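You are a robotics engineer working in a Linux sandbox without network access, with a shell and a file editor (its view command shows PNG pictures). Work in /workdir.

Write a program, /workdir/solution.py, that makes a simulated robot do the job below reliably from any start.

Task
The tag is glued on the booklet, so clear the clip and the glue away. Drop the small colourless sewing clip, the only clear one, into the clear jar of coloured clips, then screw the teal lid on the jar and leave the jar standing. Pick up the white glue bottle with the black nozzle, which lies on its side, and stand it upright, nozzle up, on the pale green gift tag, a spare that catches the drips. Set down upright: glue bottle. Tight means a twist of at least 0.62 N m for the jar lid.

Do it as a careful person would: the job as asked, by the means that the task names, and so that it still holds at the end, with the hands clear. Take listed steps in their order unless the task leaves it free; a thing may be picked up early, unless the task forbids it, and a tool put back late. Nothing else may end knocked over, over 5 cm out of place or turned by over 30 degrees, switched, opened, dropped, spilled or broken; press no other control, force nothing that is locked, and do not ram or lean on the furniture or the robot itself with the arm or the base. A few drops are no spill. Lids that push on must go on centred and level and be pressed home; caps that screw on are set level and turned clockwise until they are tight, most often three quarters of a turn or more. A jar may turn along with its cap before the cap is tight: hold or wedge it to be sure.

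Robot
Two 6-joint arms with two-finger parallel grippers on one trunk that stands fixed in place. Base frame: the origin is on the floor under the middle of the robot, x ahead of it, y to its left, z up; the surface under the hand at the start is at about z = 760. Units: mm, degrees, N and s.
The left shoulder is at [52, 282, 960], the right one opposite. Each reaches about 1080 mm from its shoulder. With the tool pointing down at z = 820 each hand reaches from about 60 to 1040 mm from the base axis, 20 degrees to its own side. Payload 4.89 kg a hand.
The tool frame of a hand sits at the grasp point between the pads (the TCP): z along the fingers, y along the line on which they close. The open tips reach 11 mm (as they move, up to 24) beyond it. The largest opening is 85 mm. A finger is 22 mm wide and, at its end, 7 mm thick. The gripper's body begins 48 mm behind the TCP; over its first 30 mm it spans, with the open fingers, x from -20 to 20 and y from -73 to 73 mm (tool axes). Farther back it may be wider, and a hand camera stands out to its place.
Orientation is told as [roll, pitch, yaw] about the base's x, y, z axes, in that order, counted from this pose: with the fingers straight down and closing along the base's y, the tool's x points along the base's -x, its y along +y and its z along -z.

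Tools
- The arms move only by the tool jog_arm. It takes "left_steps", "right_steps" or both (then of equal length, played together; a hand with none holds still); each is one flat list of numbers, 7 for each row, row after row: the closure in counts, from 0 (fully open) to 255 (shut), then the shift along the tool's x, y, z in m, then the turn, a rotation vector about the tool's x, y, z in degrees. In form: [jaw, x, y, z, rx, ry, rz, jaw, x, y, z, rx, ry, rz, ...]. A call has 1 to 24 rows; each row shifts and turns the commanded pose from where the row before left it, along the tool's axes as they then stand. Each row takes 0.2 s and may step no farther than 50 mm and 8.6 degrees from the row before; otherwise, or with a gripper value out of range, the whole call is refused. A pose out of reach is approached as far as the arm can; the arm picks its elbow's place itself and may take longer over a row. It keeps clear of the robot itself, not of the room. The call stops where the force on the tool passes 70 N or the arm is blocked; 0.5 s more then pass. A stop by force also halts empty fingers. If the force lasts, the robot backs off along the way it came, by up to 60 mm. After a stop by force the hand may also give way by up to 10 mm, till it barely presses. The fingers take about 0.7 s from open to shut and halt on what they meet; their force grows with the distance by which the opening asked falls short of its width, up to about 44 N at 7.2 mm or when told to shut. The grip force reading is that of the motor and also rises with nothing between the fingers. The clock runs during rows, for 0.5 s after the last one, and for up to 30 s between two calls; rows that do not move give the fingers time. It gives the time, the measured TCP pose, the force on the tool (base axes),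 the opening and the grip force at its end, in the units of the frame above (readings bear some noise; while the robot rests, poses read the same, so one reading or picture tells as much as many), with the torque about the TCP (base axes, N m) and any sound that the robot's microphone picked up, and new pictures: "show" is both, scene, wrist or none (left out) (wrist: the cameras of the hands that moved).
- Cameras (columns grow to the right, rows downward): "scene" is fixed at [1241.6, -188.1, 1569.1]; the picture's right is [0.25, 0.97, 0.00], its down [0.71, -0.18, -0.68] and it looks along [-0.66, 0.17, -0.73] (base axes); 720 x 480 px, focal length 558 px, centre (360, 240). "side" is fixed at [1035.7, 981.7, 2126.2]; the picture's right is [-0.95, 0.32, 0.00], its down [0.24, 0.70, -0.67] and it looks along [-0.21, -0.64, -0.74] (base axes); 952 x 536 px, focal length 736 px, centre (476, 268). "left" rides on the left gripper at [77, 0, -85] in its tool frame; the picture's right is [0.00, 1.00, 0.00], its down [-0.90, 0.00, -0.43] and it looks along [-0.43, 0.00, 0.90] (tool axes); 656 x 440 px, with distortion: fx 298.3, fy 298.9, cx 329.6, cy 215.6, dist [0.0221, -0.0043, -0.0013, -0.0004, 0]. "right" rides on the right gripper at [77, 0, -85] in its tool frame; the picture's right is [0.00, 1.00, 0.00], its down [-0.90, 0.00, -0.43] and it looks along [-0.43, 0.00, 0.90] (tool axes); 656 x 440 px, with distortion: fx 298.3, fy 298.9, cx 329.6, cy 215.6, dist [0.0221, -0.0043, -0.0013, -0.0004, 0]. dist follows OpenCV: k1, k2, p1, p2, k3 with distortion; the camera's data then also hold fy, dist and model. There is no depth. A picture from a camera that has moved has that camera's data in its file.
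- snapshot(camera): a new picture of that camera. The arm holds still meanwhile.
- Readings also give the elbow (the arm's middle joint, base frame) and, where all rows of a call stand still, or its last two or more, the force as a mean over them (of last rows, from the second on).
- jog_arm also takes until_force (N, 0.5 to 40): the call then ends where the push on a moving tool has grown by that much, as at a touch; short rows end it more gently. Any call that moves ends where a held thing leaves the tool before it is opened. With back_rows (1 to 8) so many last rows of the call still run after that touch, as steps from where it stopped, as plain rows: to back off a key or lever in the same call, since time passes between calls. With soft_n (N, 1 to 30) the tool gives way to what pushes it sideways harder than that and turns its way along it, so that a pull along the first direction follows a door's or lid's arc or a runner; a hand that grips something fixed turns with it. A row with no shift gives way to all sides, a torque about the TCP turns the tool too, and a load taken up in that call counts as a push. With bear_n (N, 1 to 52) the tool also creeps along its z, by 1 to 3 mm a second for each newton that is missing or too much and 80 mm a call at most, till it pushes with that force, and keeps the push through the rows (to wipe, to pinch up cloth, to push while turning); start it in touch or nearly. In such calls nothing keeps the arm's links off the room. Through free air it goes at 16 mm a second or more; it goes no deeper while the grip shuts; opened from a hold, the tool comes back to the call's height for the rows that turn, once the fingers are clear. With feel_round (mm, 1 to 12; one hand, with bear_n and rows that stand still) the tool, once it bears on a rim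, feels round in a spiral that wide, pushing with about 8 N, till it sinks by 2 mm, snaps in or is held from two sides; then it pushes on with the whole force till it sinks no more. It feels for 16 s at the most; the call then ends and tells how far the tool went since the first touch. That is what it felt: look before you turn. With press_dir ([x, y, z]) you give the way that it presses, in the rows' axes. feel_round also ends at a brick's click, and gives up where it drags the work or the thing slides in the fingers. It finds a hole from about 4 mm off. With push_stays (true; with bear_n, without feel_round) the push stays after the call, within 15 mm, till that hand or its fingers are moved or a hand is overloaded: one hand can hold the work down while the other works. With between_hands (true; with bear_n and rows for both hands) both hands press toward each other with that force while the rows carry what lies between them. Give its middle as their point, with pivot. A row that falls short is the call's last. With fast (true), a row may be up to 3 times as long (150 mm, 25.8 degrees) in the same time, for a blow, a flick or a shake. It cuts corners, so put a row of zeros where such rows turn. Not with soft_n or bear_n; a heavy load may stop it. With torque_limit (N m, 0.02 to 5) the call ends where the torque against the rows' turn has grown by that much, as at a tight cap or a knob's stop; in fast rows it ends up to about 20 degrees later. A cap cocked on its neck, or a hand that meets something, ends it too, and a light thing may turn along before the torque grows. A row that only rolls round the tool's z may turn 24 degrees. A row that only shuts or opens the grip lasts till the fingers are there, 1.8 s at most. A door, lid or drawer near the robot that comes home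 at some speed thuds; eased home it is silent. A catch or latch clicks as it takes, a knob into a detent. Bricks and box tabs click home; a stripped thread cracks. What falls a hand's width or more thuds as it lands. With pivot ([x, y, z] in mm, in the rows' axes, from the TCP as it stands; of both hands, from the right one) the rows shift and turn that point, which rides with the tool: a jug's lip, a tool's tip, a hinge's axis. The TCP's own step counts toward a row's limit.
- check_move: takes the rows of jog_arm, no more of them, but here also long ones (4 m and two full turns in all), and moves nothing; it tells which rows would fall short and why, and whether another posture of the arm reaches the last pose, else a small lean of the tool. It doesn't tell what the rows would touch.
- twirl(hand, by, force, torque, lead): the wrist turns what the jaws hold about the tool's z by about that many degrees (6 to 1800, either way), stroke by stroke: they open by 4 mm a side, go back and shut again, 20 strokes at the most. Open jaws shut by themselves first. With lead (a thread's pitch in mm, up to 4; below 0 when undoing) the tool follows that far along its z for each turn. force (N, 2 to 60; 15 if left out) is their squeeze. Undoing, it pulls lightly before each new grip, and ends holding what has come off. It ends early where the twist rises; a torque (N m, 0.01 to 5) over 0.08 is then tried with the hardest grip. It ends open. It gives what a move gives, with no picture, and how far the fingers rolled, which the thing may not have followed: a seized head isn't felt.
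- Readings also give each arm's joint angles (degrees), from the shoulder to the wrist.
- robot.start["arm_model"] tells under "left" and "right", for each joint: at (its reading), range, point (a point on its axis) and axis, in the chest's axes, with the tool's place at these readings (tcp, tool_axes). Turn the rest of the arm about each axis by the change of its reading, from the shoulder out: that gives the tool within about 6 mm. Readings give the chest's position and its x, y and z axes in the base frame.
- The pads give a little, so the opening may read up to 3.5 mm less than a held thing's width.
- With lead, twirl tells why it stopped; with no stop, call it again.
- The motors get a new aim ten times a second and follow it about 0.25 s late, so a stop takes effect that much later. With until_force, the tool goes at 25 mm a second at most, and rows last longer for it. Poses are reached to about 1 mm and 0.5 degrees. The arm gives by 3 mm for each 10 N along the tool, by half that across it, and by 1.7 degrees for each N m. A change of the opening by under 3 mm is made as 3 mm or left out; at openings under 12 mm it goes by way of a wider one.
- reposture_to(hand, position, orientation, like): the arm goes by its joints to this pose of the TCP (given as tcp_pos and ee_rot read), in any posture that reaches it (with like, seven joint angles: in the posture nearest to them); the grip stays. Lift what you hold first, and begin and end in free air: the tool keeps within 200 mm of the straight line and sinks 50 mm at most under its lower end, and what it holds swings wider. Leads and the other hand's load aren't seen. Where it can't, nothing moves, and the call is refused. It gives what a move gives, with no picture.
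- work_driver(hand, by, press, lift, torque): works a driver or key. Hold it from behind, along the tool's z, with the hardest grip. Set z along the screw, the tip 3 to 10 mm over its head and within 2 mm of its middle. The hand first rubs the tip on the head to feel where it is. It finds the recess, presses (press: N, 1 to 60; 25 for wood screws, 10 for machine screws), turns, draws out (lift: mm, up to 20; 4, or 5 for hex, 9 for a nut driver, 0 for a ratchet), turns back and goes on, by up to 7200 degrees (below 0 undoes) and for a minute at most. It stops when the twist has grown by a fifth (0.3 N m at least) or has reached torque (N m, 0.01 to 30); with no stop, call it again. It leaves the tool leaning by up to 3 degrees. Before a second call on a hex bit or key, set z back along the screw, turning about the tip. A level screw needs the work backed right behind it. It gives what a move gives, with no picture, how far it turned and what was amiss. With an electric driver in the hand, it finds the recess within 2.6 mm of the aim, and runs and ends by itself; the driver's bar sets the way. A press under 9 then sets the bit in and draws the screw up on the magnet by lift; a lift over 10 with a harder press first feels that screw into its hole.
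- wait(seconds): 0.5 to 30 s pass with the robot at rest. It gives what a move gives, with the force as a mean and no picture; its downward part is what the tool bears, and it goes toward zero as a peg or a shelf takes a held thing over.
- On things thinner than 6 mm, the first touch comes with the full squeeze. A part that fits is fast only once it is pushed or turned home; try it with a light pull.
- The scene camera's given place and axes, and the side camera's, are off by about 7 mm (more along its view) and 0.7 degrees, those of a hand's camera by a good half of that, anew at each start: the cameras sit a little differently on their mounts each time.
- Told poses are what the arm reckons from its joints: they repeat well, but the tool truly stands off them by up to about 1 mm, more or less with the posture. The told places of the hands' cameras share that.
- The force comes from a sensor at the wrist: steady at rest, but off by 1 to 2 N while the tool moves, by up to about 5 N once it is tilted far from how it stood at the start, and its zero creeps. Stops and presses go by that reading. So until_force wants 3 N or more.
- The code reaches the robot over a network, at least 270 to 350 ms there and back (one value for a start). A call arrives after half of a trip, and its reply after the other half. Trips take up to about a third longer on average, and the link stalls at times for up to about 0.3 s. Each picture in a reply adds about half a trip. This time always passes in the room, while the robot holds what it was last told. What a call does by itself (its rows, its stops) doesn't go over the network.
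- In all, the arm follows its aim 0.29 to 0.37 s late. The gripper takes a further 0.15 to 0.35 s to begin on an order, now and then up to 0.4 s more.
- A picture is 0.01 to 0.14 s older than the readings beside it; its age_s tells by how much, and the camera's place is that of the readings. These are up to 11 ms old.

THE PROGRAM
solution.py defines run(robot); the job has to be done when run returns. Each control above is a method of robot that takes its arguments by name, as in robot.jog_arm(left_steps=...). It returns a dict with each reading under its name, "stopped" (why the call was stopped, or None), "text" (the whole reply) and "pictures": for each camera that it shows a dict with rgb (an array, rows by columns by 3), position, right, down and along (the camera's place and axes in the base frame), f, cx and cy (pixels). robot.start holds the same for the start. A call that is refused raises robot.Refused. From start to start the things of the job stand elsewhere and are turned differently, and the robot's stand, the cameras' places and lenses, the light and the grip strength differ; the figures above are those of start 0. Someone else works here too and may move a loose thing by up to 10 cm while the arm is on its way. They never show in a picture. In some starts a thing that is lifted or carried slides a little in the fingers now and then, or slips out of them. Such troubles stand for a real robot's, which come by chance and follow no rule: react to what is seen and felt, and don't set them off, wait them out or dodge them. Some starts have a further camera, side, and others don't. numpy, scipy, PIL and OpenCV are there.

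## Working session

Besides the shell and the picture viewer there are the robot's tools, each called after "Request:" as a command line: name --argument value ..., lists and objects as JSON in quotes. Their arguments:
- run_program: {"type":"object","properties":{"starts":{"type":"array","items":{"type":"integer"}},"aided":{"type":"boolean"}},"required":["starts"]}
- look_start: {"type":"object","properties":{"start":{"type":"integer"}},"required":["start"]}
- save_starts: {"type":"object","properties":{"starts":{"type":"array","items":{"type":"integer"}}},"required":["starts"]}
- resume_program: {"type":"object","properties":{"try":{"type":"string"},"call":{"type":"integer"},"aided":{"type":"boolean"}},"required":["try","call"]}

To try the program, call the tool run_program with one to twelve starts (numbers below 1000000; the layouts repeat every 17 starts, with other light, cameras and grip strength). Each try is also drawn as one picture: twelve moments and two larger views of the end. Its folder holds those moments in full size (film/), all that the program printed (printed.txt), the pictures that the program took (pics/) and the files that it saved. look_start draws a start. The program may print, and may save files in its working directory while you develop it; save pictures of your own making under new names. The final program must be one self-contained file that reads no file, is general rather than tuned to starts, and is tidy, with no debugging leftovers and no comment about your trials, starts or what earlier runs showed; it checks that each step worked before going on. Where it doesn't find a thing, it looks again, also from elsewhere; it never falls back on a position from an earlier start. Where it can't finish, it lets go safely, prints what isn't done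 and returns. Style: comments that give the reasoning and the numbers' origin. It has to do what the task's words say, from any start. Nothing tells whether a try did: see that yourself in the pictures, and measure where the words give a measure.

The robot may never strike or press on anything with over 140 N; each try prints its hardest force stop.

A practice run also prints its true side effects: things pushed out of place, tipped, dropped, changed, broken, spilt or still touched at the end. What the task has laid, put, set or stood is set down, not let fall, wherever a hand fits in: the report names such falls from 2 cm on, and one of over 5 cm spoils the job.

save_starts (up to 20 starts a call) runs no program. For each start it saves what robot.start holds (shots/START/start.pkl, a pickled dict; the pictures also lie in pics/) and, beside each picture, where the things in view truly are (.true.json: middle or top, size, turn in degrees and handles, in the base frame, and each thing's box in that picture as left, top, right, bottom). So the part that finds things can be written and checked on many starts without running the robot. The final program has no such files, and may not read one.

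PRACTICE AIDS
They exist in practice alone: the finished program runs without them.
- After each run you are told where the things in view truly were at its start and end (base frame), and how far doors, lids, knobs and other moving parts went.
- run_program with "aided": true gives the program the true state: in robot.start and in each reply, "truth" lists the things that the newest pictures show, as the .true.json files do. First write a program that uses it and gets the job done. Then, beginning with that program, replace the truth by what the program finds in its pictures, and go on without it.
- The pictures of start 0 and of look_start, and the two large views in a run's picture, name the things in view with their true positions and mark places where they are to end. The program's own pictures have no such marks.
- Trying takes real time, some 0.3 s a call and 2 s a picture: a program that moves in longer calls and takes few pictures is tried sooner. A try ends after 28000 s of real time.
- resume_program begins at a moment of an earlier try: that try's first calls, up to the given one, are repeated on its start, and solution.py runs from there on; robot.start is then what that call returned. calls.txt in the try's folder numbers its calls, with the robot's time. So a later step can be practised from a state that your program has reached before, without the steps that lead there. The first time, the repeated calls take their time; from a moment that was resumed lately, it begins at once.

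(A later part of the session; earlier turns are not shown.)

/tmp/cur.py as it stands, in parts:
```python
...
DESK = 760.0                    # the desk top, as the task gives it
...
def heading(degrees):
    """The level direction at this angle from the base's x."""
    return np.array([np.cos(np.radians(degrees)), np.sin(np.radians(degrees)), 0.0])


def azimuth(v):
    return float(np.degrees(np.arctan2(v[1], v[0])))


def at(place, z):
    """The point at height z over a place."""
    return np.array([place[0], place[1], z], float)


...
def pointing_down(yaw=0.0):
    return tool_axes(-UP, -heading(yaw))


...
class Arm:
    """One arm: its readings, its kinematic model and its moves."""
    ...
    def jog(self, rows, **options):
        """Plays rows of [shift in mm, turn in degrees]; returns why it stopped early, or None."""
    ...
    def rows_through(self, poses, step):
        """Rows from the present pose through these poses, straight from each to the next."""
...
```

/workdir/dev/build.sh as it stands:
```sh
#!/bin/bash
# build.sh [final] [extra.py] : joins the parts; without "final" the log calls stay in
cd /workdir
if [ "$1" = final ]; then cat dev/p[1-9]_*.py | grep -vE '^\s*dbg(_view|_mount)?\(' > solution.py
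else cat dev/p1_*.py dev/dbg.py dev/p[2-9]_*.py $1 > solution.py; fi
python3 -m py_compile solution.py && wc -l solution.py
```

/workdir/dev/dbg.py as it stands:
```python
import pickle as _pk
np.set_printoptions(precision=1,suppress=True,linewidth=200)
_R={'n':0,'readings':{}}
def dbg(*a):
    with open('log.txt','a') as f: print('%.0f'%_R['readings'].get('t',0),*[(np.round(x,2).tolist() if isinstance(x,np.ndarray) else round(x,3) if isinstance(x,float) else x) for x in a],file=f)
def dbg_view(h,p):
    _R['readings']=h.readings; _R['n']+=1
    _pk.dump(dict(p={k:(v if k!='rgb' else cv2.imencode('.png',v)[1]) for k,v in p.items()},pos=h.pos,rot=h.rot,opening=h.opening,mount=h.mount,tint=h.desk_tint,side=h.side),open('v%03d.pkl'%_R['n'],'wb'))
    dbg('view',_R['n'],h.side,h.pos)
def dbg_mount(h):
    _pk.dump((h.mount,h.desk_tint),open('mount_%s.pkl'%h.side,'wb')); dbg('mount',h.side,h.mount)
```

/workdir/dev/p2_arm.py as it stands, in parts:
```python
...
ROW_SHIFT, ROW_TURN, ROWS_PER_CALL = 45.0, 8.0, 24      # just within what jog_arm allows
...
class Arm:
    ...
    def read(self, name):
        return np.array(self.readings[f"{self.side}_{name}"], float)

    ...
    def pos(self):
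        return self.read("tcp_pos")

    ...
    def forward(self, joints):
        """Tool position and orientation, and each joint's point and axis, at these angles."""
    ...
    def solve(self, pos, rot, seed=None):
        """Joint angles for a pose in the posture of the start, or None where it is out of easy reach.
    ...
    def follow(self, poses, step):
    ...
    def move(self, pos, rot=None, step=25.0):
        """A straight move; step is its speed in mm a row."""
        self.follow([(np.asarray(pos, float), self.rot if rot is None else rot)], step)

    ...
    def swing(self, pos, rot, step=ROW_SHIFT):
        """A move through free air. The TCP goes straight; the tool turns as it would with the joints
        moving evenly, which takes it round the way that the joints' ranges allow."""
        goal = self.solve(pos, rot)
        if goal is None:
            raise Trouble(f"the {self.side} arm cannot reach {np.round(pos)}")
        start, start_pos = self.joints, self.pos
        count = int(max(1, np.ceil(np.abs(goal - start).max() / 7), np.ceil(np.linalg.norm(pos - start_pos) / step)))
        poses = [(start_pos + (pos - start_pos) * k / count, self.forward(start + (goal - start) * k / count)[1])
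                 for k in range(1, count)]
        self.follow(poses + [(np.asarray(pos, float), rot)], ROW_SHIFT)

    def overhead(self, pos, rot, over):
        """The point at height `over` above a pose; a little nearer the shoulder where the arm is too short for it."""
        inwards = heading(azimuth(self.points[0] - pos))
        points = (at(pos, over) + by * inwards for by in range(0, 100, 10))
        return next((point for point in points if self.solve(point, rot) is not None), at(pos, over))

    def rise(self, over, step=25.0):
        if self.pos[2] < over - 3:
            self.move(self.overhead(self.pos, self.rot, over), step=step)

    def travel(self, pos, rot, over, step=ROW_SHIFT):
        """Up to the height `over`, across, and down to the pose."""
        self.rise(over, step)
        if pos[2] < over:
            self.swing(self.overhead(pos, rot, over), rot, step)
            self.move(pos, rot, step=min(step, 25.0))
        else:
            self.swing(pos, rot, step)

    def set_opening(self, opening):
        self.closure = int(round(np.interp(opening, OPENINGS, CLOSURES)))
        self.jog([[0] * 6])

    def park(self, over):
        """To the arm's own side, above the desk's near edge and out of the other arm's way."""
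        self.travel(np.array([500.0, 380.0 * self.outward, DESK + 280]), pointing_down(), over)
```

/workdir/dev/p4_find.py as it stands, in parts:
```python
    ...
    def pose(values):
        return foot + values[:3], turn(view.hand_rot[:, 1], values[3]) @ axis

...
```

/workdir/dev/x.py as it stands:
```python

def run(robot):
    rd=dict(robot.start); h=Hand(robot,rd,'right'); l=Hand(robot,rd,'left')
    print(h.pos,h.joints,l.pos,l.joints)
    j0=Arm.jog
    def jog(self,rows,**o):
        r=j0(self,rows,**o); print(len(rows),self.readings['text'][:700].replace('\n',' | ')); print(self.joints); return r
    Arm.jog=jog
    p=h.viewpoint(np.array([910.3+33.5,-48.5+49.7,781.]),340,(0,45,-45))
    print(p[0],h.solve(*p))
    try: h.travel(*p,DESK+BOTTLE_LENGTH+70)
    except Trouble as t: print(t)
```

Request:
resume_program --try "024_start34" --call 147

```text
start 34: the program crashed; ended at 246 s after 0 calls; force stops 0; side effects: none; picture: runs/025_start34/film.png
truly, at the start (base frame, mm): sewing clip middle [915.0, 132.0, 765.0], turned -6.0 degrees; clip jar middle [750.0, 30.0, 793.0], turned -90.0 degrees; glue bottle middle [951.0, 14.0, 782.0], turned 146.0 degrees; plain gift tag middle [684.0, -191.0, 760.0], turned -86.0 degrees; tag end middle [657.0, -192.0, 760.0], turned to 0.0 degrees (shut 0.0, open 80.0); clip jaw middle [749.0, 26.0, 789.0], turned to -0.0 degrees (shut 0.0, open 32.0); sewing clip middle [752.0, 28.0, 789.0], turned -90.0 degrees; clip jaw middle [752.0, 22.0, 779.0], turned to -0.0 degrees (shut 0.0, open 32.0); sewing clip middle [750.0, 25.0, 779.0], turned 0.0 degrees; clip jaw middle [737.0, 28.0, 769.0], turned to -0.0 degrees (shut 0.0, open 32.0); clip jaw middle [752.0, 35.0, 779.0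], turned to -0.0 degrees (shut 0.0, open 32.0); sewing clip middle [739.0, 30.0, 769.0], turned -90.0 degrees; sewing clip middle [750.0, 38.0, 779.0], turned 0.0 degrees; jar lid middle [750.0, 160.0, 766.0], turned -90.0 degrees; clip jaw middle [762.0, 28.0, 769.0], turned to -0.0 degrees (shut 0.0, open 32.0); sewing clip middle [764.0, 30.0, 769.0], turned -90.0 degrees
truly, at the end (base frame, mm): sewing clip middle [737.0, 32.0, 787.0], turned 64.0 degrees; clip jar middle [750.0, 31.0, 793.0], turned -90.0 degrees; glue bottle middle [951.0, 14.0, 782.0], turned 146.0 degrees; plain gift tag middle [684.0, -191.0, 760.0], turned -86.0 degrees; clip jaw middle [756.0, 22.0, 779.0], turned to -0.0 degrees (shut 0.0, open 32.0); clip jaw middle [754.0, 27.0, 789.0], turned to -0.0 degrees (shut 0.0, open 32.0); sewing clip middle [753.0, 25.0, 779.0], turned 4.0 degrees; sewing clip middle [756.0, 29.0, 789.0], turned -88.0 degrees; clip jaw middle [762.0, 29.0, 769.0], turned to -0.0 degrees (shut 0.0, open 32.0); sewing clip middle [765.0, 31.0, 769.0], turned -91.0 degrees; sewing clip middle [749.0, 31.0, 769.0], turned 90.0 degrees; clip jaw middle [751.0, 33.0, 769.0], turned to -0.0 degrees (shut 0.0, open 32.0); clip jaw middle [752.0, 36.0, 779.0], turned to -0.0 degrees (shut 0.0, open 32.0); clip jaw middle [737.0, 29.0, 769.0], turned to -0.0 degrees (shut 0.0, open 32.0); sewing clip middle [739.0, 31.0, 769.0], turned -90.0 degrees; clip jaw middle [738.0, 34.0, 789.0], turned to -0.0 degrees (shut 0.0, open 32.0)
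truly, parts that move: tag end turns from 0 (shut) to 80 (open) degrees: 0 at the start, 0 to 0 on the way, 0 at the end; clip jaw turns from 0 (shut) to 32 (open) degrees: -0 at the start, -0 to -0 on the way, -0 at the end; clip jaw turns from 0 (shut) to 32 (open) degrees: -0 at the start, -0 to -0 on the way, -0 at the end; clip jaw turns from 0 (shut) to 32 (open) degrees: -0 at the start, -0 to -0 on the way, -0 at the end; clip jaw turns from 0 (shut) to 32 (open) degrees: -0 at the start, -0 to -0 on the way, -0 at the end; clip jaw turns from 0 (shut) to 32 (open) degrees: -0 at the start, -0 to -0 on the way, -0 at the end; clip jaw turns from 0 (shut) to 32 (open) degrees: -0 at the start, -0 to -0 on the way, -0 at the end; tin lid turns from 0 (shut) to 115 (open) degrees: -0 at the start, -0 to -0 on the way, -0 at the end
Traceback (most recent call last):
  File "solution.py", line 1635, in run
    rd=dict(robot.start); h=Hand(robot,rd,'right'); l=Hand(robot,rd,'left')
                                                      ~~~~^^^^^^^^^^^^^^^^^
  File "solution.py", line 790, in __init__
    told = robot.start["pictures"][side]
           ~~~~~~~~~~~~~~~~~~~~~~~^^^^^^
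KeyError: 'left'
```

```bash
cd /workdir && sed -i "s/l=Hand(robot,rd,'left')/l=Arm(robot,rd,'left')/" dev/x.py && dev/build.sh dev/x.py
```

```text
1644 solution.py
```

Request:
resume_program --try "024_start34" --call 147

```text
start 34: the program ran to its end; ended at 253 s after 3 calls; force stops 0; side effects: none; picture: runs/026_start34/film.png
truly, at the start (base frame, mm): sewing clip middle [915.0, 132.0, 765.0], turned -6.0 degrees; clip jar middle [750.0, 30.0, 793.0], turned -90.0 degrees; glue bottle middle [951.0, 14.0, 782.0], turned 146.0 degrees; plain gift tag middle [684.0, -191.0, 760.0], turned -86.0 degrees; tag end middle [657.0, -192.0, 760.0], turned to 0.0 degrees (shut 0.0, open 80.0); clip jaw middle [749.0, 26.0, 789.0], turned to -0.0 degrees (shut 0.0, open 32.0); sewing clip middle [752.0, 28.0, 789.0], turned -90.0 degrees; clip jaw middle [752.0, 22.0, 779.0], turned to -0.0 degrees (shut 0.0, open 32.0); sewing clip middle [750.0, 25.0, 779.0], turned 0.0 degrees; clip jaw middle [737.0, 28.0, 769.0], turned to -0.0 degrees (shut 0.0, open 32.0); clip jaw middle [752.0, 35.0, 779.0], turned to -0.0 degrees (shut 0.0, open 32.0); sewing clip middle [739.0, 30.0, 769.0], turned -90.0 degrees; sewing clip middle [750.0, 38.0, 779.0], turned 0.0 degrees; jar lid middle [750.0, 160.0, 766.0], turned -90.0 degrees; clip jaw middle [762.0, 28.0, 769.0], turned to -0.0 degrees (shut 0.0, open 32.0); sewing clip middle [764.0, 30.0, 769.0], turned -90.0 degrees
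truly, at the end (base frame, mm): sewing clip middle [737.0, 32.0, 787.0], turned 64.0 degrees; clip jar middle [750.0, 31.0, 793.0], turned -90.0 degrees; glue bottle middle [951.0, 14.0, 782.0], turned 146.0 degrees; plain gift tag middle [684.0, -191.0, 760.0], turned -86.0 degrees; jar lid middle [750.0, 31.0, 822.0], turned 14.0 degrees; clip jaw middle [919.0, 52.0, 768.0], turned to 2.0 degrees (shut 0.0, open 32.0); sewing clip middle [917.0, 52.0, 765.0], turned 4.0 degrees; sewing clip middle [756.0, 29.0, 789.0], turned -88.0 degrees; booklet cover middle [964.0, 42.0, 764.0], turned to -0.0 degrees (shut 0.0, open 178.0); clip jaw middle [754.0, 27.0, 789.0], turned to -0.0 degrees (shut 0.0, open 32.0); booklet middle [964.0, 43.0, 763.0], turned -78.0 degrees; clip jaw middle [756.0, 22.0, 779.0], turned to -0.0 degrees (shut 0.0, open 32.0); cutting mat middle [1000.0, 0.0, 761.0], turned -90.0 degrees; sewing clip middle [753.0, 25.0, 779.0], turned 4.0 degrees; clip jaw middle [738.0, 34.0, 789.0], turned to -0.0 degrees (shut 0.0, open 32.0); clip jaw middle [1009.0, 33.0, 768.0], turned to 2.1 degrees (shut 0.0, open 32.0)
truly, parts that move: tag end turns from 0 (shut) to 80 (open) degrees: 0 at the start, 0 to 0 on the way, 0 at the end; clip jaw turns from 0 (shut) to 32 (open) degrees: -0 at the start, -0 to -0 on the way, -0 at the end; clip jaw turns from 0 (shut) to 32 (open) degrees: -0 at the start, -0 to -0 on the way, -0 at the end; clip jaw turns from 0 (shut) to 32 (open) degrees: -0 at the start, -0 to -0 on the way, -0 at the end; clip jaw turns from 0 (shut) to 32 (open) degrees: -0 at the start, -0 to -0 on the way, -0 at the end; clip jaw turns from 0 (shut) to 32 (open) degrees: -0 at the start, -0 to -0 on the way, -0 at the end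; clip jaw turns from 0 (shut) to 32 (open) degrees: -0 at the start, -0 to -0 on the way, -0 at the end; clip jaw turns from 0 (shut) to 32 (open) degrees: -0 at the start, -0 to -0 on the way, -0 at the end
[771.3 -27.3 789. ] [ 3.  66.5 54.1 76.6 23.9 43.2] [ 498.9  379.2 1041.1] [-12.3  -8.1 112.6 104.7  90.2 -12. ]
[ 892.3  -25.7 1021.2] [16.4 58.4 24.8 98.  87.6 16.7]
5 t: 247.4 | left_tcp_pos: [498.9, 379.1, 1041.1] | left_ee_rot: [0.2, -0.1, 0.2] | left_wrist_force: [-0.2, 0.9, 0.0] | left_wrist_torque: [-0.13, -0.03, 0.01] | left_opening: 65.5 | left_gripper_force: 0.1 | left_joint angles: [-12.3, -8.1, 0.0, 112.6, 104.7, 90.2, -12.0] | left_elbow: [3.0, 400.0, 1381.0] | right_tcp_pos: [771.4, -27.9, 980.5] | right_ee_rot: [0.3, 73.0, -69.6] | right_wrist_force: [-0.1, -5.4, -0.3] | right_wrist_torque: [0.17, 0.03, -0.32] | right_opening: 85.1 | right_gripper_force: 0.1 | right_joint angles: [2.9, 54.2, 0.0, 48.8, 59.2, 24.0, 43.5] | right_elbow: [404.1, -395.1, 1208.9] | right joints allow a turn about the tool's z of: [130.0, -220.0] | chest position: [0.1, -0.2, 959.8] | chest axes: [[1.0
[ 2.9 54.2 48.8 59.2 24.  43.5]
20 t: 250.6 | left_tcp_pos: [498.9, 379.2, 1041.1] | left_ee_rot: [0.2, -0.1, 0.2] | left_wrist_force: [0.1, 0.7, 0.1] | left_wrist_torque: [-0.07, 0.02, -0.02] | left_opening: 65.5 | left_gripper_force: 0.1 | left_joint angles: [-12.3, -8.1, 0.0, 112.6, 104.7, 90.2, -12.0] | left_elbow: [3.0, 400.0, 1381.0] | right_tcp_pos: [829.7, -26.2, 999.7] | right_ee_rot: [23.4, 29.0, -19.0] | right_wrist_force: [0.2, -3.2, -0.2] | right_wrist_torque: [0.31, 0.04, -0.14] | right_opening: 85.1 | right_gripper_force: 0.1 | right_joint angles: [8.9, 71.0, 0.0, 1.2, 57.6, 56.0, 29.6] | right_elbow: [455.9, -351.1, 1098.8] | right hand out of reach, approached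 as far as the arm can: row 11 (row 11: joint 3 at its end (1 is at the shoulder); s
[ 8.9 71.   1.2 57.6 56.  29.6]
7 t: 253.0 | left_tcp_pos: [498.9, 379.2, 1041.0] | left_ee_rot: [0.2, -0.1, 0.2] | left_wrist_force: [0.0, 0.6, 0.0] | left_wrist_torque: [-0.09, -0.03, -0.01] | left_opening: 65.5 | left_gripper_force: 0.1 | left_joint angles: [-12.3, -8.1, 0.0, 112.6, 104.7, 90.2, -12.0] | left_elbow: [3.0, 400.0, 1381.0] | right_tcp_pos: [892.2, -25.9, 1021.8] | right_ee_rot: [6.8, -13.3, -1.1] | right_wrist_force: [0.1, -0.1, -0.6] | right_wrist_torque: [-0.01, -0.02, -0.01] | right_opening: 85.1 | right_gripper_force: 0.1 | right_joint angles: [16.3, 58.4, 0.0, 24.6, 97.7, 87.4, 16.9] | right_elbow: [406.0, -312.2, 1182.0] | right joints allow a turn about the tool's z of: [150.0, -190.0] | chest position: [0.1, -0.2, 959.8] | chest axes: [[
[16.3 58.4 24.6 97.7 87.4 16.9]
```

```bash
cd /workdir && cat > dev/x.py <<'EOF'

def run(robot):
    rd=dict(robot.start); h=Arm(robot,rd,'right'); l=Arm(robot,rd,'left')
    print(h.pos,h.joints,l.pos,l.joints)
    l.closure=255
    l.jog(l.rows_through([(l.pos+(-25,-70,0),l.rot)],15)); t=rd['text']; print(t[t.index('chest axes'):])
    r=robot.check_move(left_steps=[255,0,0,0.05,0,0,0,255,0,-0.05,0,0,0,0]); print(r.keys()); print(r['text'])
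    r=robot.snapshot(camera='scene')
EOF
dev/build.sh dev/x.py
```

```text
1640 solution.py
```

Request:
resume_program --try "024_start36" --call 209

```text
start 36: the program ran to its end; ended at 364 s after 3 calls; force stops 0; side effects: glue bottle is still touched; picture: runs/027_start36/film.png
truly, at the start (base frame, mm): sewing clip middle [860.0, 1.0, 765.0], turned -163.0 degrees; clip jar middle [750.0, 30.0, 793.0], turned -90.0 degrees; glue bottle middle [951.0, 14.0, 782.0], turned 146.0 degrees; plain gift tag middle [684.0, -351.0, 760.0], turned 14.0 degrees; jar lid middle [750.0, 160.0, 766.0], turned -90.0 degrees; tag end middle [690.0, -377.0, 760.0], turned to 0.0 degrees (shut 0.0, open 80.0)
truly, at the end (base frame, mm): clip jar middle [750.0, 30.0, 793.0], turned -90.0 degrees; glue bottle middle [712.0, -287.0, 854.0], turned 105.0 degrees; plain gift tag middle [684.0, -351.0, 760.0], turned 14.0 degrees; tag end middle [690.0, -377.0, 760.0], turned to 0.0 degrees (shut 0.0, open 80.0); offcut card middle [929.0, -271.0, 760.0], turned 19.0 degrees; pear card middle [925.0, -218.0, 776.0], turned 23.0 degrees; ruler middle [966.0, -321.0, 762.0], turned -33.0 degrees; bone folder middle [936.0, -161.0, 765.0], turned -174.0 degrees; punch pliers middle [1013.0, -247.0, 775.0], turned 22.0 degrees; rubber stamp middle [850.0, -560.0, 792.0], turned -80.0 degrees; jar lid middle [750.0, 30.0, 822.0], turned 14.0 degrees; pliers handle middle [1016.0, -291.0, 774.0], turned to -0.0 degrees (shut 0.0, open 8.0); clip jaw middle [754.0, 22.0, 779.0], turned to -0.0 degrees (shut 0.0, open 32.0); clip jaw middle [751.0, 26.0, 789.0], turned to -0.0 degrees (shut 0.0, open 32.0); clip jaw middle [730.0, 26.0, 777.0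], turned to -0.0 degrees (shut 0.0, open 32.0); sewing clip middle [754.0, 28.0, 789.0], turned -91.0 degrees
truly, parts that move: tag end turns from 0 (shut) to 80 (open) degrees: 0 at the start, 0 to 0 on the way, 0 at the end; clip jaw turns from 0 (shut) to 32 (open) degrees: -0 at the start, -0 to -0 on the way, -0 at the end; clip jaw turns from 0 (shut) to 32 (open) degrees: -0 at the start, -0 to -0 on the way, -0 at the end; clip jaw turns from 0 (shut) to 32 (open) degrees: -0 at the start, -0 to -0 on the way, -0 at the end; clip jaw turns from 0 (shut) to 32 (open) degrees: -0 at the start, -0 to -0 on the way, -0 at the end; tin lid turns from 0 (shut) to 115 (open) degrees: -0 at the start, -0 to -0 on the way, -0 at the end; clip jaw turns from 0 (shut) to 32 (open) degrees: 2 at the start, 2 to 2 on the way, 2 at the end; booklet cover turns from 0 (shut) to 178 (open) degrees: -0 at the start, -0 to -0 on the way, -0 at the end
[ 499.9 -379.4 1039.6] [-12.4  -7.9 112.6 104.7  90.  -12.3] [ 702.1 -289.5  859.3] [ 45.5  67.7  37.2 129.6 112.8  56. ]
chest axes: [[1.0, 0.0, 0.0], [0.0, 1.0, 0.0], [0.0, 0.0, 1.0]]
dict_keys(['stopped', 'text', 'left hand would fall short', 'pictures'])
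left hand would fall short: row 2 (row 2: joint 3 at its end (1 is at the shoulder); short by 18.0 mm and 0.0 degrees; no clear posture reaches the last pose from here)
```

```bash
cd /workdir && ls runs/027_start36/pics; cat runs/027_start36/calls.txt | tail -4
```

```text
250_scene.json
250_scene.png
209 361.9 s jog_arm
210 363.0 s jog_arm
211 363.4 s check_move
212 363.7 s snapshot
```

View /workdir/runs/027_start36/film.png

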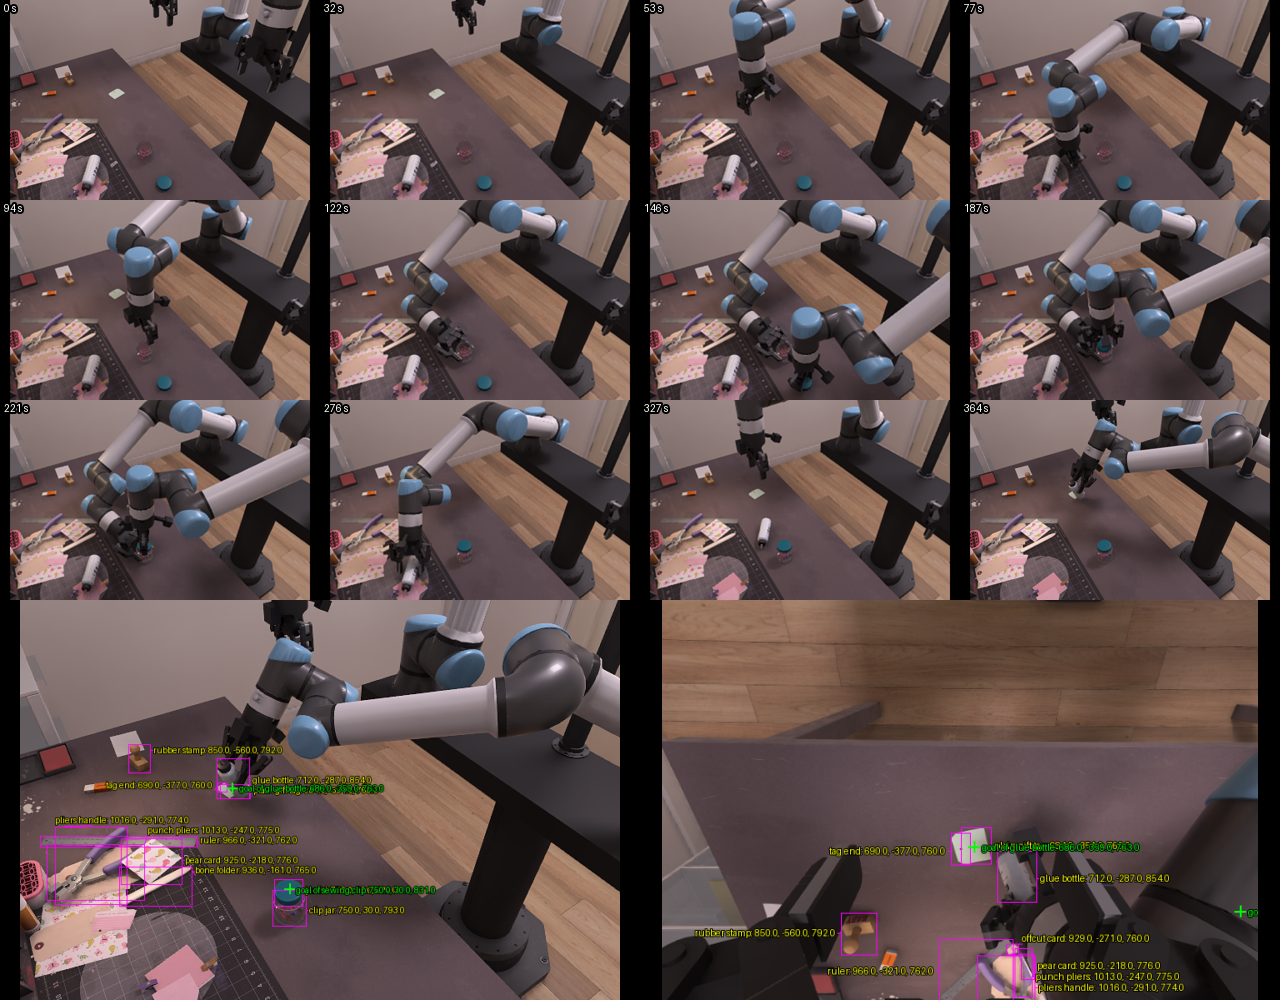

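```bash
cd /workdir
python3 - <<'EOF'
import re
p='dev/p2_arm.py'; s=open(p).read()
old=s[s.index("        start, start_pos = self.joints, self.pos\n"):s.index("    def set_opening")]
new='''        start, start_pos = self.joints, self.pos
        count = int(max(1, np.ceil(np.abs(goal - start).max() / 7), np.ceil(np.linalg.norm(pos - start_pos) / step)))
        poses = []
        for part in np.arange(1, count) / count:
            joints = start + (goal - start) * part
            turned = self.forward(joints)[1]
            poses.append((self.drawn_in(start_pos + (pos - start_pos) * part, turned, joints), turned))
        self.follow(poses + [(np.asarray(pos, float), rot)], ROW_SHIFT)

    def drawn_in(self, pos, rot, seed=None):
        """The position itself, or one a little nearer the shoulder where the arm is too short for it."""
        inwards = heading(azimuth(self.points[0] - pos))
        points = (pos + by * inwards for by in range(0, 160, 10))
        return next((point for point in points if self.solve(point, rot, seed) is not None), pos)

    def rise(self, over, step=25.0):
        if self.pos[2] < over - 3:
            self.move(self.drawn_in(at(self.pos, over), self.rot, self.joints), step=step)

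    def travel(self, pos, rot, over, step=ROW_SHIFT):
        """Up to the height `over`, across, and down to the pose."""
        self.rise(over, step)
        if pos[2] < over:
            self.swing(self.drawn_in(at(pos, over), rot), rot, step)
            self.move(pos, rot, step=min(step, 25.0))
        else:
            self.swing(pos, rot, step)

'''
s=s.replace(old,new)
s=s.replace('''        """To the arm's own side, above the desk's near edge and out of the other arm's way."""
        self.travel(np.array([500.0, 380.0 * self.outward, DESK + 280]), pointing_down(), over)''','''        """To the arm's own side, and so high that the other arm can reach across underneath."""
        self.travel(np.array([440.0, 480.0 * self.outward, DESK + 400]), pointing_down(), over)''')
open(p,'w').write(s)
EOF
grep -n "overhead" dev/p*.py; sed -n 1,146p dev/p3_view.py | grep -n "def \|class "; grep -n "^def \|^[A-Z_]* = \|^[A-Z_, ]* = " dev/p4_find.py
```

```text
4:class View:
7:    def __init__(self, picture, hand_pos, hand_rot, opening, mount):
20:    def mount_at(self, mount):
25:    def balance(self, desk_tint):
30:    def pixels(self, points):
42:    def on_level(self, pixels, z):
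48:    def hide(self, points):
52:    def hide_hand(self, opening):
63:    def sample(self, points):
71:class Plan:
77:    def __init__(self, view, middle, half, z, cell=1.0):
84:    def place(self, pixels):
89:def find_mount(views, told):
105:        def misses(trial):
118:def common_marks(a, b, search):
142:def vertex(three):
9:WORK_MIDDLE, WORK_HALF = (800.0, 0.0), 480.0        # the part of the desk that the hands can reach
10:CLIP_LENGTH, CLIP_WIDTH = 27.0, 10.0
11:CLIP_FLAT = CLIP_WIDTH, 0.88                        # its width from above, and the share of that box that it fills
12:CLIP_ON_SIDE = 12.0, 0.6                            # a wedge
13:WORST_MISFIT = 3.5                                  # in units of each measure's usual scatter
14:JAR_RADIUS, JAR_HEIGHT = 29.0, 66.0
15:JAR_GLINTS = [(46.5, 28.5, 90), (54.2, 21.8, 180)]  # height, radius, and arc either side of the camera
16:LID_RADIUS, LID_HEIGHT = 26.0, 12.0
17:LID_PROFILE = [(0.0, 24.8), (10.3, 25.4), (12.7, 24.2)]      # height and radius, fitted to its silhouettes
18:BOTTLE_RADIUS, BOTTLE_LENGTH = 19.5, 150.0
19:BODY_PROFILE = [(0.0, 17.0), (2.5, BOTTLE_RADIUS), (101.0, BOTTLE_RADIUS), (106.0, 17.5), (109.5, 13.0)]
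20:CAP_PROFILE = [(110.0, 14.0), (125.0, 14.0)]
21:LYING_LEVEL = 781.0                                 # of the bottle's axis: 1 mm more on the mat, 1 mm less off it
24:def disc(diameter):
28:def opened(image, diameter):
33:def blobs(mask, least, most=np.inf):
41:def box_of(plan, outline):
48:def lathed(profile, foot, axis):
56:def silhouette(view, points):
62:def outside(corners, pixels):
69:def fit_outline(view, outline, profile, pose, guess, leeway, cover=None):
102:def in_sight(view, points):
107:def teal_outlines(view):
114:def find_lid(view, foot=DESK):
127:def find_lid_near(view, foot, axis):
143:def glint_strength(view, middles):
158:def jar_near(view, place, reach):
168:def find_jar(view, last=None):
179:def light_spots(plan):
186:def is_new(place, earlier_views):
193:def find_clips(view, middle, half, shape):
223:def distinct(clips, doubt=lambda clip: clip[0]):
229:def likeliest_clips(sightings):
237:def tag_green(red, blue, light):
242:def find_tag(view):
254:def on_tag(view, base):
264:def white_outlines(view):
276:def cap_darkness(view, base, axis):
288:def find_bottle(view):
312:def hide_bottle(view, base, axis):
317:def lies_at(view, base, axis):
327:def find_upright_bottle(view, base, axis):
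359:def bare_desk(view):
```

```bash
cd /workdir && cat dev/p4_find.py
```

```text
# ---------------------------------------------------------------------------------------------
# The things
#
# Sizes and colours were measured in the hand cameras' pictures. `red` and `blue` are the logs of
# R/G and B/G, less the desk's: white is (-0.18, 0), the pale green tag (-0.24, -0.09), the teal lid
# (-0.9, 0.1), the clear clip (-0.11, 0), pink paper (0.09, 0.04), the yellow tag (-0.07, -0.29).
# `light` is the log of G; against the desk the mat is -0.5, the clip 0.5 and white 1.0.

WORK_MIDDLE, WORK_HALF = (800.0, 0.0), 480.0        # the part of the desk that the hands can reach
CLIP_LENGTH, CLIP_WIDTH = 27.0, 10.0
CLIP_FLAT = CLIP_WIDTH, 0.88                        # its width from above, and the share of that box that it fills
CLIP_ON_SIDE = 12.0, 0.6                            # a wedge
WORST_MISFIT = 3.5                                  # in units of each measure's usual scatter
JAR_RADIUS, JAR_HEIGHT = 29.0, 66.0
JAR_GLINTS = [(46.5, 28.5, 90), (54.2, 21.8, 180)]  # height, radius, and arc either side of the camera
LID_RADIUS, LID_HEIGHT = 26.0, 12.0
LID_PROFILE = [(0.0, 24.8), (10.3, 25.4), (12.7, 24.2)]      # height and radius, fitted to its silhouettes
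BOTTLE_RADIUS, BOTTLE_LENGTH = 19.5, 150.0
BODY_PROFILE = [(0.0, 17.0), (2.5, BOTTLE_RADIUS), (101.0, BOTTLE_RADIUS), (106.0, 17.5), (109.5, 13.0)]
CAP_PROFILE = [(110.0, 14.0), (125.0, 14.0)]
LYING_LEVEL = 781.0                                 # of the bottle's axis: 1 mm more on the mat, 1 mm less off it


def disc(diameter):
    return cv2.getStructuringElement(cv2.MORPH_ELLIPSE, (int(diameter) | 1,) * 2)


def opened(image, diameter):
    """The image without its bright features narrower than the diameter."""
    return cv2.morphologyEx(image.astype(np.uint8 if image.dtype == bool else np.float32), cv2.MORPH_OPEN, disc(diameter))


def blobs(mask, least, most=np.inf):
    """The connected parts of a mask with an area within these bounds, holes filled."""
    outlines, _ = cv2.findContours(mask.astype(np.uint8), cv2.RETR_EXTERNAL, cv2.CHAIN_APPROX_NONE)
    for outline in outlines:
        if least <= cv2.contourArea(outline) <= most:
            yield cv2.drawContours(np.zeros(mask.shape, np.uint8), [outline], -1, 1, -1), outline[:, 0]


def box_of(plan, outline):
    """Middle, length, width and azimuth of the smallest rectangle round an outline in a plan."""
    corners = plan.place(cv2.boxPoints(cv2.minAreaRect(outline)))
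    short, long = sorted((corners[1] - corners[0], corners[2] - corners[1]), key=np.linalg.norm)
    return corners.mean(0), np.linalg.norm(long) + plan.cell, np.linalg.norm(short) + plan.cell, azimuth(long)


def lathed(profile, foot, axis):
    """Points on a round body, given as (height, radius) pairs."""
    across = unit(np.cross(axis, [0.3, 0.5, 0.8] if abs(axis[2]) < 0.4 else [1.0, 0.0, 0.0]))
    angles = np.radians(np.arange(0, 360, 10))[:, None]
    ring = np.cos(angles) * across + np.sin(angles) * np.cross(axis, across)
    return np.vstack([foot + height * axis + radius * ring for height, radius in profile])


def silhouette(view, points):
    """The corners of a convex body's outline in the picture."""
    pixels = view.pixels(points)
    return pixels[cv2.convexHull(pixels.astype(np.float32), returnPoints=False)[:, 0]]


def outside(corners, pixels):
    """How far each pixel lies outside a silhouette; below zero within it."""
    sides = np.roll(corners, -1, 0) - corners
    normals = sides[:, ::-1] * (1, -1) / np.maximum(np.linalg.norm(sides, axis=1), 1e-9)[:, None]
    return (pixels @ normals.T - np.sum(corners * normals, 1)).max(1)


def fit_outline(view, outline, profile, pose, guess, leeway, cover=None):
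    """Places a round convex body so that its silhouette runs along an outline in the picture.

    pose(values) gives its foot and axis; leeway is how far each value is expected to lie from the guess; cover is
    the profile of a part in front. Returns the pose and the share of its visible edge that the outline bears out.
    """
    free = cv2.erode(view.clear, disc(7), borderValue=0)
    edge = outline[free[outline[:, 1], outline[:, 0]] > 0].astype(float)
    values = guess = np.asarray(guess, float)
    if len(edge) < 30:
        return pose(guess), 0.0

    def corners(part, trial):
        return silhouette(view, lathed(part, *pose(trial)))

    def misses(trial):
        off = outside(corners(profile, trial), edge)
        if cover:
            off = np.maximum(off, -outside(corners(cover, trial), edge))
        return np.r_[off + 1.0, (trial - guess) / leeway]       # an outline's pixels lie just inside

    for tolerance in (8.0, 1.5):
        values = least_squares(misses, values, loss="cauchy", f_scale=tolerance, max_nfev=40).x
    drawn = cv2.polylines(np.zeros_like(free), [np.round(corners(profile, values)).astype(np.int32)], True, 1) & free
    if cover:
        cv2.fillConvexPoly(drawn, np.round(corners(cover, values)).astype(np.int32), 0)
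    far_from_edge = np.ones_like(free)
    far_from_edge[outline[:, 1], outline[:, 0]] = 0
    distances = cv2.distanceTransform(far_from_edge, cv2.DIST_L2, 3)[drawn > 0]
    allowed = max(2.0, 1.5 * view.lens[0, 0] / np.linalg.norm(pose(values)[0] - view.pos))      # 1.5 mm
    return pose(values), float(np.mean(distances <= allowed)) if len(distances) >= 30 else 0.0


def in_sight(view, points):
    """The share of these points that the view shows."""
    return float(view.sample(points[None])[3].mean())


def teal_outlines(view):
    """Outlines of the teal things, less the notches where a lamp's reflection dulls the colour."""
    teal = (view.red < -0.3) & (view.blue > -0.05 + np.minimum(view.red + 0.3, 0)) & (view.blue < 0.25) & (view.clear > 0)
    outlines = [outline for _, outline in blobs(opened(teal, 3), 250)]
    return [outline[outside(cv2.convexHull(outline)[:, 0], outline) > -1.5] for outline in outlines]


def find_lid(view, foot=DESK):
    """The middle of the lid's lower edge, if it lies level at that height, or None."""
    found = []
    for outline in teal_outlines(view):
        guess = view.on_level(outline, foot + LID_HEIGHT / 2)
        if not 40 < np.ptp(guess[:, :2], axis=0).max() < 85:
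            continue
        pose, share = fit_outline(view, outline, LID_PROFILE, lambda v: (at(v, foot), UP), guess.mean(0)[:2], 20.0)
        if share > 0.6 and in_sight(view, lathed(LID_PROFILE, *pose)) > 0.7:
            found.append((share, pose[0]))
    return max(found, key=lambda item: item[0])[1] if found else None


def find_lid_near(view, foot, axis):
    """Foot and axis of the lid at the fingers, or None. It is expected in about the given pose, but may have
    slid along the pads or tipped between them."""
    expected = silhouette(view, lathed(LID_PROFILE, foot, axis))
    outlines = [outline for outline in teal_outlines(view) if outside(expected, outline.mean(0)[None]) < 0]
    if not outlines:
        return None

    def pose(values):
        return foot + values[:3], turn(view.hand_rot[:, 1], values[3]) @ axis

    found, share = fit_outline(view, np.vstack(outlines), LID_PROFILE, pose, np.zeros(4), 5.0)
    dbg("near", found[0] - foot, share)
    return found if share > 0.6 else None


def glint_strength(view, middles):
    """For each trial place of the jar, how well the two thin bright rings show that its glass makes where
    it bends: round the shoulder, on the camera's side only, and round the foot of the neck."""
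    total, count = 0.0, 0
    facing = azimuth(view.pos - middles.mean(0))
    for height, radius, arc in JAR_GLINTS:
        ring = np.array([heading(facing + angle) for angle in range(-arc, arc, 5)])
        samples = [view.sample(middles[:, None] + height * UP + r * ring) for r in (radius - 2, radius, radius + 2)]
        inside, on, outside = (sample[2] for sample in samples)
        seen = samples[0][3] & samples[2][3]
        total = total + np.sum(np.clip(on - np.maximum(inside, outside), -0.05, 0.15) * seen, 1)
        count += len(ring)
    return total / count


def jar_near(view, place, reach):
    """The best place for the jar within reach of a place, and how strongly its rings show there."""
    for half, step in ((reach, 1.0), (1.0, 0.2)):
        steps = np.arange(-half, half + step / 2, step)
        middles = place + np.array([(x, y, 0.0) for x in steps for y in steps])
        strengths = glint_strength(view, middles)
        place = middles[np.argmax(strengths)]
    return place, float(strengths.max())


def find_jar(view, last=None):
    """The middle of the open jar's foot, or None: the rings round a small patch of strong reds. Glare can wash
    the reds out, so the place where it was last seen is tried too."""
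    plan = Plan(view, WORK_MIDDLE, WORK_HALF, DESK + 14, 2.0)
    reds = cv2.morphologyEx(((plan.red > 0.3) & plan.seen).astype(np.uint8), cv2.MORPH_CLOSE, disc(7))
    guesses = [box_of(plan, outline)[0] for _, outline in blobs(reds, 25, 500)] + ([] if last is None else [last])
    found = [jar_near(view, at(guess, DESK), 16) for guess in guesses]
    place, strength = max(found, key=lambda item: item[1], default=(None, 0.0))
    return place if strength > 0.03 else None


def light_spots(plan):
    """How much lighter than all round them things of the clip's width are. Thinner things, like the mat's lines and
    figures, are taken out first."""
    solid = opened(plan.light, 5 / plan.cell)
    return solid - opened(solid, 21 / plan.cell)


def is_new(place, earlier_views):
    """Whether most of these views had no light spot within 10 mm of a place."""
    plans = [Plan(view, place, 35, MAT + 4) for view in earlier_views]
    spots = [light_spots(plan)[25:46, 25:46].max() for plan in plans if plan.seen[20:51, 20:51].all()]
    return not spots or np.median(spots) < 0.3


def find_clips(view, middle, half, shape):
    """What might be the clear clip, the likeliest first, as (misfit, place, azimuth of its length).

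    It shows as a solid colourless bar, lighter than all round it.
    """
    plan = Plan(view, middle, half, MAT + 4, 1.0 if half > 150 else 0.5)
    lighter = light_spots(plan)
    found = []
    for level in (0.15, 0.3, 0.5, 0.7):         # from a clip on the desk to one on the black mat
        for blob, outline in blobs((lighter > level) & plan.seen, 130 / plan.cell ** 2, 600 / plan.cell ** 2):
            place, length, width, direction = box_of(plan, outline)
            inside = blob > 0
            around = (cv2.dilate(blob, disc(10 / plan.cell)) > 0) & (cv2.dilate(blob, disc(4 / plan.cell)) == 0)
            red, blue = plan.red[inside], plan.blue[inside]
            colourless = np.mean((np.abs(red + 0.11) < 0.09) & (np.abs(blue) < 0.08))
            contrast = np.median(plan.light[inside]) - plan.light[around]
            if colourless < 0.8 or not plan.seen[around].all() or np.mean(contrast > 0.15) < 0.6:
                continue
            # The jaw stands up to 12 mm high, so the clip looks longer or wider when seen at a slant.
            slant = (place - view.pos)[:2] / (view.pos[2] - MAT)
            extra_length, extra_width = (7 * abs(slant @ heading(direction + a)[:2]) for a in (0, 90))
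            fill = inside.sum() * plan.cell ** 2 / (length * width)
            misfit = np.linalg.norm([(length - CLIP_LENGTH - extra_length) / (3 + extra_length / 2),
                                     (width - shape[0] - extra_width) / (2 + extra_width / 2),
                                     (fill - shape[1]) / 0.1, (np.median(red) + 0.11) / 0.04, np.median(blue) / 0.05])
            if misfit < WORST_MISFIT:
                found.append((float(misfit), place, direction))
    return distinct(found)


def distinct(clips, doubt=lambda clip: clip[0]):
    """The least doubtful of each group of clips that are in the same place, in that order."""
    clips = sorted(clips, key=doubt)
    return [clip for i, clip in enumerate(clips) if all(apart(clip[1], other[1]) > 12 for other in clips[:i])]


def likeliest_clips(sightings):
    """The few places where most views agree on a clip; a chance likeness seldom holds from another side."""
    def doubt(clip):
        return sum(other[0] - WORST_MISFIT for other in sightings if apart(other[1], clip[1]) < 8) + clip[0]

    return distinct(sightings, doubt)[:4]


def tag_green(red, blue, light):
    """Where these colours are the tag's. Overexposed, it comes out white."""
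    return (red < -0.14) & (blue > -0.22) & (blue < np.where(light > np.log(250), 0.05, -0.035))


def find_tag(view):
    """The middle of the pale green tag, 63 by 55 mm, or None; of several, the greenest."""
    plan = Plan(view, WORK_MIDDLE, WORK_HALF, DESK, 1.5)
    green = opened(tag_green(plan.red, plan.blue, plan.light) & plan.seen, 3)
    found = []
    for blob, outline in blobs(green, 2300 / plan.cell ** 2, 4000 / plan.cell ** 2):
        place, length, width, _ = box_of(plan, outline)
        if abs(length - 64) < 6 and abs(width - 56) < 6:
            found.append((-np.median(plan.blue[blob > 0]), place))
    return max(found, key=lambda item: item[0])[1] if found else None


def on_tag(view, base):
    """Whether the bottle standing here is on the middle of the tag: green shows round its foot, but no farther
    out than the tag's corners would reach."""
    hide_bottle(view, base, UP)
    red, blue, light, seen = view.sample(np.array([lathed([(0.0, radius)], base, UP) for radius in (25.0, 46.0)]))
    near, far = np.sum(tag_green(red, blue, light) & seen, 1) / np.maximum(seen.sum(1), 8)
    dbg("on tag", seen.sum(1), near, far)
    return near > 0.7 and far < 0.15


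def white_outlines(view):
    """Outlines of the large white things. The label's letters may notch them, which the fit bears."""
    # The bottle's flanks take on the colours of the room; the green tag lacks both red and blue.
    white = (view.red < -0.08) & (view.red > -0.4) & (view.blue > -0.12) & (view.blue < 0.12) & (view.clear > 0)
    white &= (view.red > -0.17) | (view.blue > -0.06) | (view.light > np.log(250))
    if white.sum() < 500:
        return []
    white &= view.light > np.percentile(view.light[white], 95) - 0.7
    white = cv2.morphologyEx(white.astype(np.uint8), cv2.MORPH_CLOSE, disc(3))
    return [outline for _, outline in blobs(opened(white, 7), 700)]


def cap_darkness(view, base, axis):
    """How much darker than the body the picture is where the cap of a bottle in this pose would be."""
    across = unit(np.cross(view.pos - base, axis))
    facing = np.cross(axis, across)
    cap, body = (view.sample(np.array([[base + along * axis + 10 * facing + aside * across for aside in (-7, 0, 7)]
                                       for along in heights]))
                 for heights in ((114, 117, 120), range(10, 101, 10)))
    if not cap[3].all() or body[3].mean() < 0.6:
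        return 0.0
    return float(np.percentile(body[2][body[3]], 70) - np.percentile(cap[2], 30))       # both have glints and print


def find_bottle(view):
    """The middle of the bottle's base and the direction of its nozzle, lying or standing, or None."""
    def lying(values):
        return at(values, LYING_LEVEL) - 55 * heading(values[2]), heading(values[2])

    def standing(values):
        return at(values, DESK), UP

    found = []
    for outline in white_outlines(view):
        flat = view.on_level(outline, LYING_LEVEL)[:, :2]
        length = np.linalg.svd(flat - flat.mean(0), full_matrices=False)[2][0]
        trials = [(standing, view.on_level(outline, DESK + 65)[:, :2].mean(0), CAP_PROFILE)]
        if 85 < np.ptp(flat @ length) < 190:
            trials += [(lying, [*(flat.min(0) + flat.max(0)) / 2, azimuth(way * length)], None) for way in (1, -1)]
        for attitude, guess, cover in trials:
            pose, share = fit_outline(view, outline, BODY_PROFILE, attitude, guess, 20.0, cover)
            darkness = cap_darkness(view, *pose)
            dbg("   bottle?", pose, share, darkness)
            if share > 0.6 and darkness > 1.0 and in_sight(view, lathed(BODY_PROFILE[:1], *pose)) > 0.7:
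                found.append((share + darkness / 2, pose))
    return max(found, key=lambda item: item[0])[1] if found else None


def hide_bottle(view, base, axis):
    """Masks the bottle with 2 mm to spare; it mirrors the tag's green."""
    view.hide(lathed([(-1.0, BOTTLE_RADIUS + 2), (CAP_PROFILE[-1][0], BOTTLE_RADIUS + 2)], base, axis))


def lies_at(view, base, axis):
    """Whether the bottle lies within 7 mm of this pose just below the hand. That is judged by the end of its white
    body that is on the camera's side, since the hand shades the rest."""
    end, outwards = (106.0, axis) if axis @ view.hand_rot[:, 0] > 0 else (1.5, -axis)
    crest = np.array([base + end * axis + BOTTLE_RADIUS * turn(axis, angle) @ UP for angle in (-15, 0, 15)])
    red, _, light, _ = view.sample(np.array([crest - 7 * outwards, crest + 7 * outwards]))
    dbg("lies at", red[0], light[0] - light[1] + 2 * np.abs(red[0] - red[1]))
    return np.all(red[0] < -0.05) and np.all(light[0] - light[1] + 2 * np.abs(red[0] - red[1]) > 0.35)


def find_upright_bottle(view, base, axis):
    """Base and axis of an upright bottle close in front of the hand, or None.

    It is in the hand's shadow there and no lighter than the desk, so its two straight sides are sought as edges.
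    How far apart they show tells how near it is at each height, and so how it leans.
    """
    across = view.hand_rot[:, 1]
    ahead = np.cross(axis, across)
    heights = np.arange(6.0, 96.0, 2.0)
    best = np.zeros(3)
    for spans, steps in (((4, 12, 14), (0.5, 1.0, 1.0)), ((0.5, 1, 1), (0.25, 0.25, 0.25))):
        trials = best + np.array(list(itertools.product(*(np.arange(-a, a + b / 2, b) for a, b in zip(spans, steps)))))
        aside, nearer, lean = trials.T[..., None, None]
        middles = base + heights[:, None] * axis + aside * across + (nearer + np.radians(lean) * (heights[:, None] - 40)) * ahead
        sight = middles - view.pos
        sight -= (sight @ axis)[..., None] * axis
        distance = np.linalg.norm(sight, axis=-1, keepdims=True)
        to_side = np.cross(axis, sight) / np.sqrt(distance ** 2 - BOTTLE_RADIUS ** 2)
        strengths = []
        for side in (-1, 1):
            inner, outer = (view.sample(middles + side * (BOTTLE_RADIUS + by) * to_side) for by in (-0.7, 0.7))
            step = np.abs(inner[2] - outer[2]) + 2 * np.abs(inner[0] - outer[0])
            seen = outer[3] & outer[3][len(trials) // 2]
            strengths.append(np.sum(np.sqrt(step) * seen, 1) / np.maximum(seen.sum(1), 12))
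        best = trials[np.argmax(strengths[0] + strengths[1])]
    dbg("upright", best, strengths[0].max(), strengths[1].max())
    if min(strengths[0].max(), strengths[1].max()) < 0.35:
        return None
    aside, nearer, lean = best
    return base + aside * across + (nearer - 40 * np.radians(lean)) * ahead, unit(axis + np.radians(lean) * ahead)


def bare_desk(view):
    """A function that gives, for points, the distance to the nearest spot that isn't seen to be bare desk."""
    plan = Plan(view, WORK_MIDDLE, WORK_HALF, DESK, 4.0)
    red, blue, light = (cv2.medianBlur(image, 3) for image in (plan.red, plan.blue, plan.light))
    bare = (np.abs(red) < 0.08) & (np.abs(blue) < 0.1) & plan.seen
    if bare.any():
        bare &= np.abs(light - np.median(light[bare])) < 0.35
    room = ndimage.distance_transform_edt(np.pad(bare, 1))[1:-1, 1:-1] * plan.cell
    return lambda points: ndimage.map_coordinates(room, ((points[:, :2] - plan.corner) / plan.cell).T, order=1)
```

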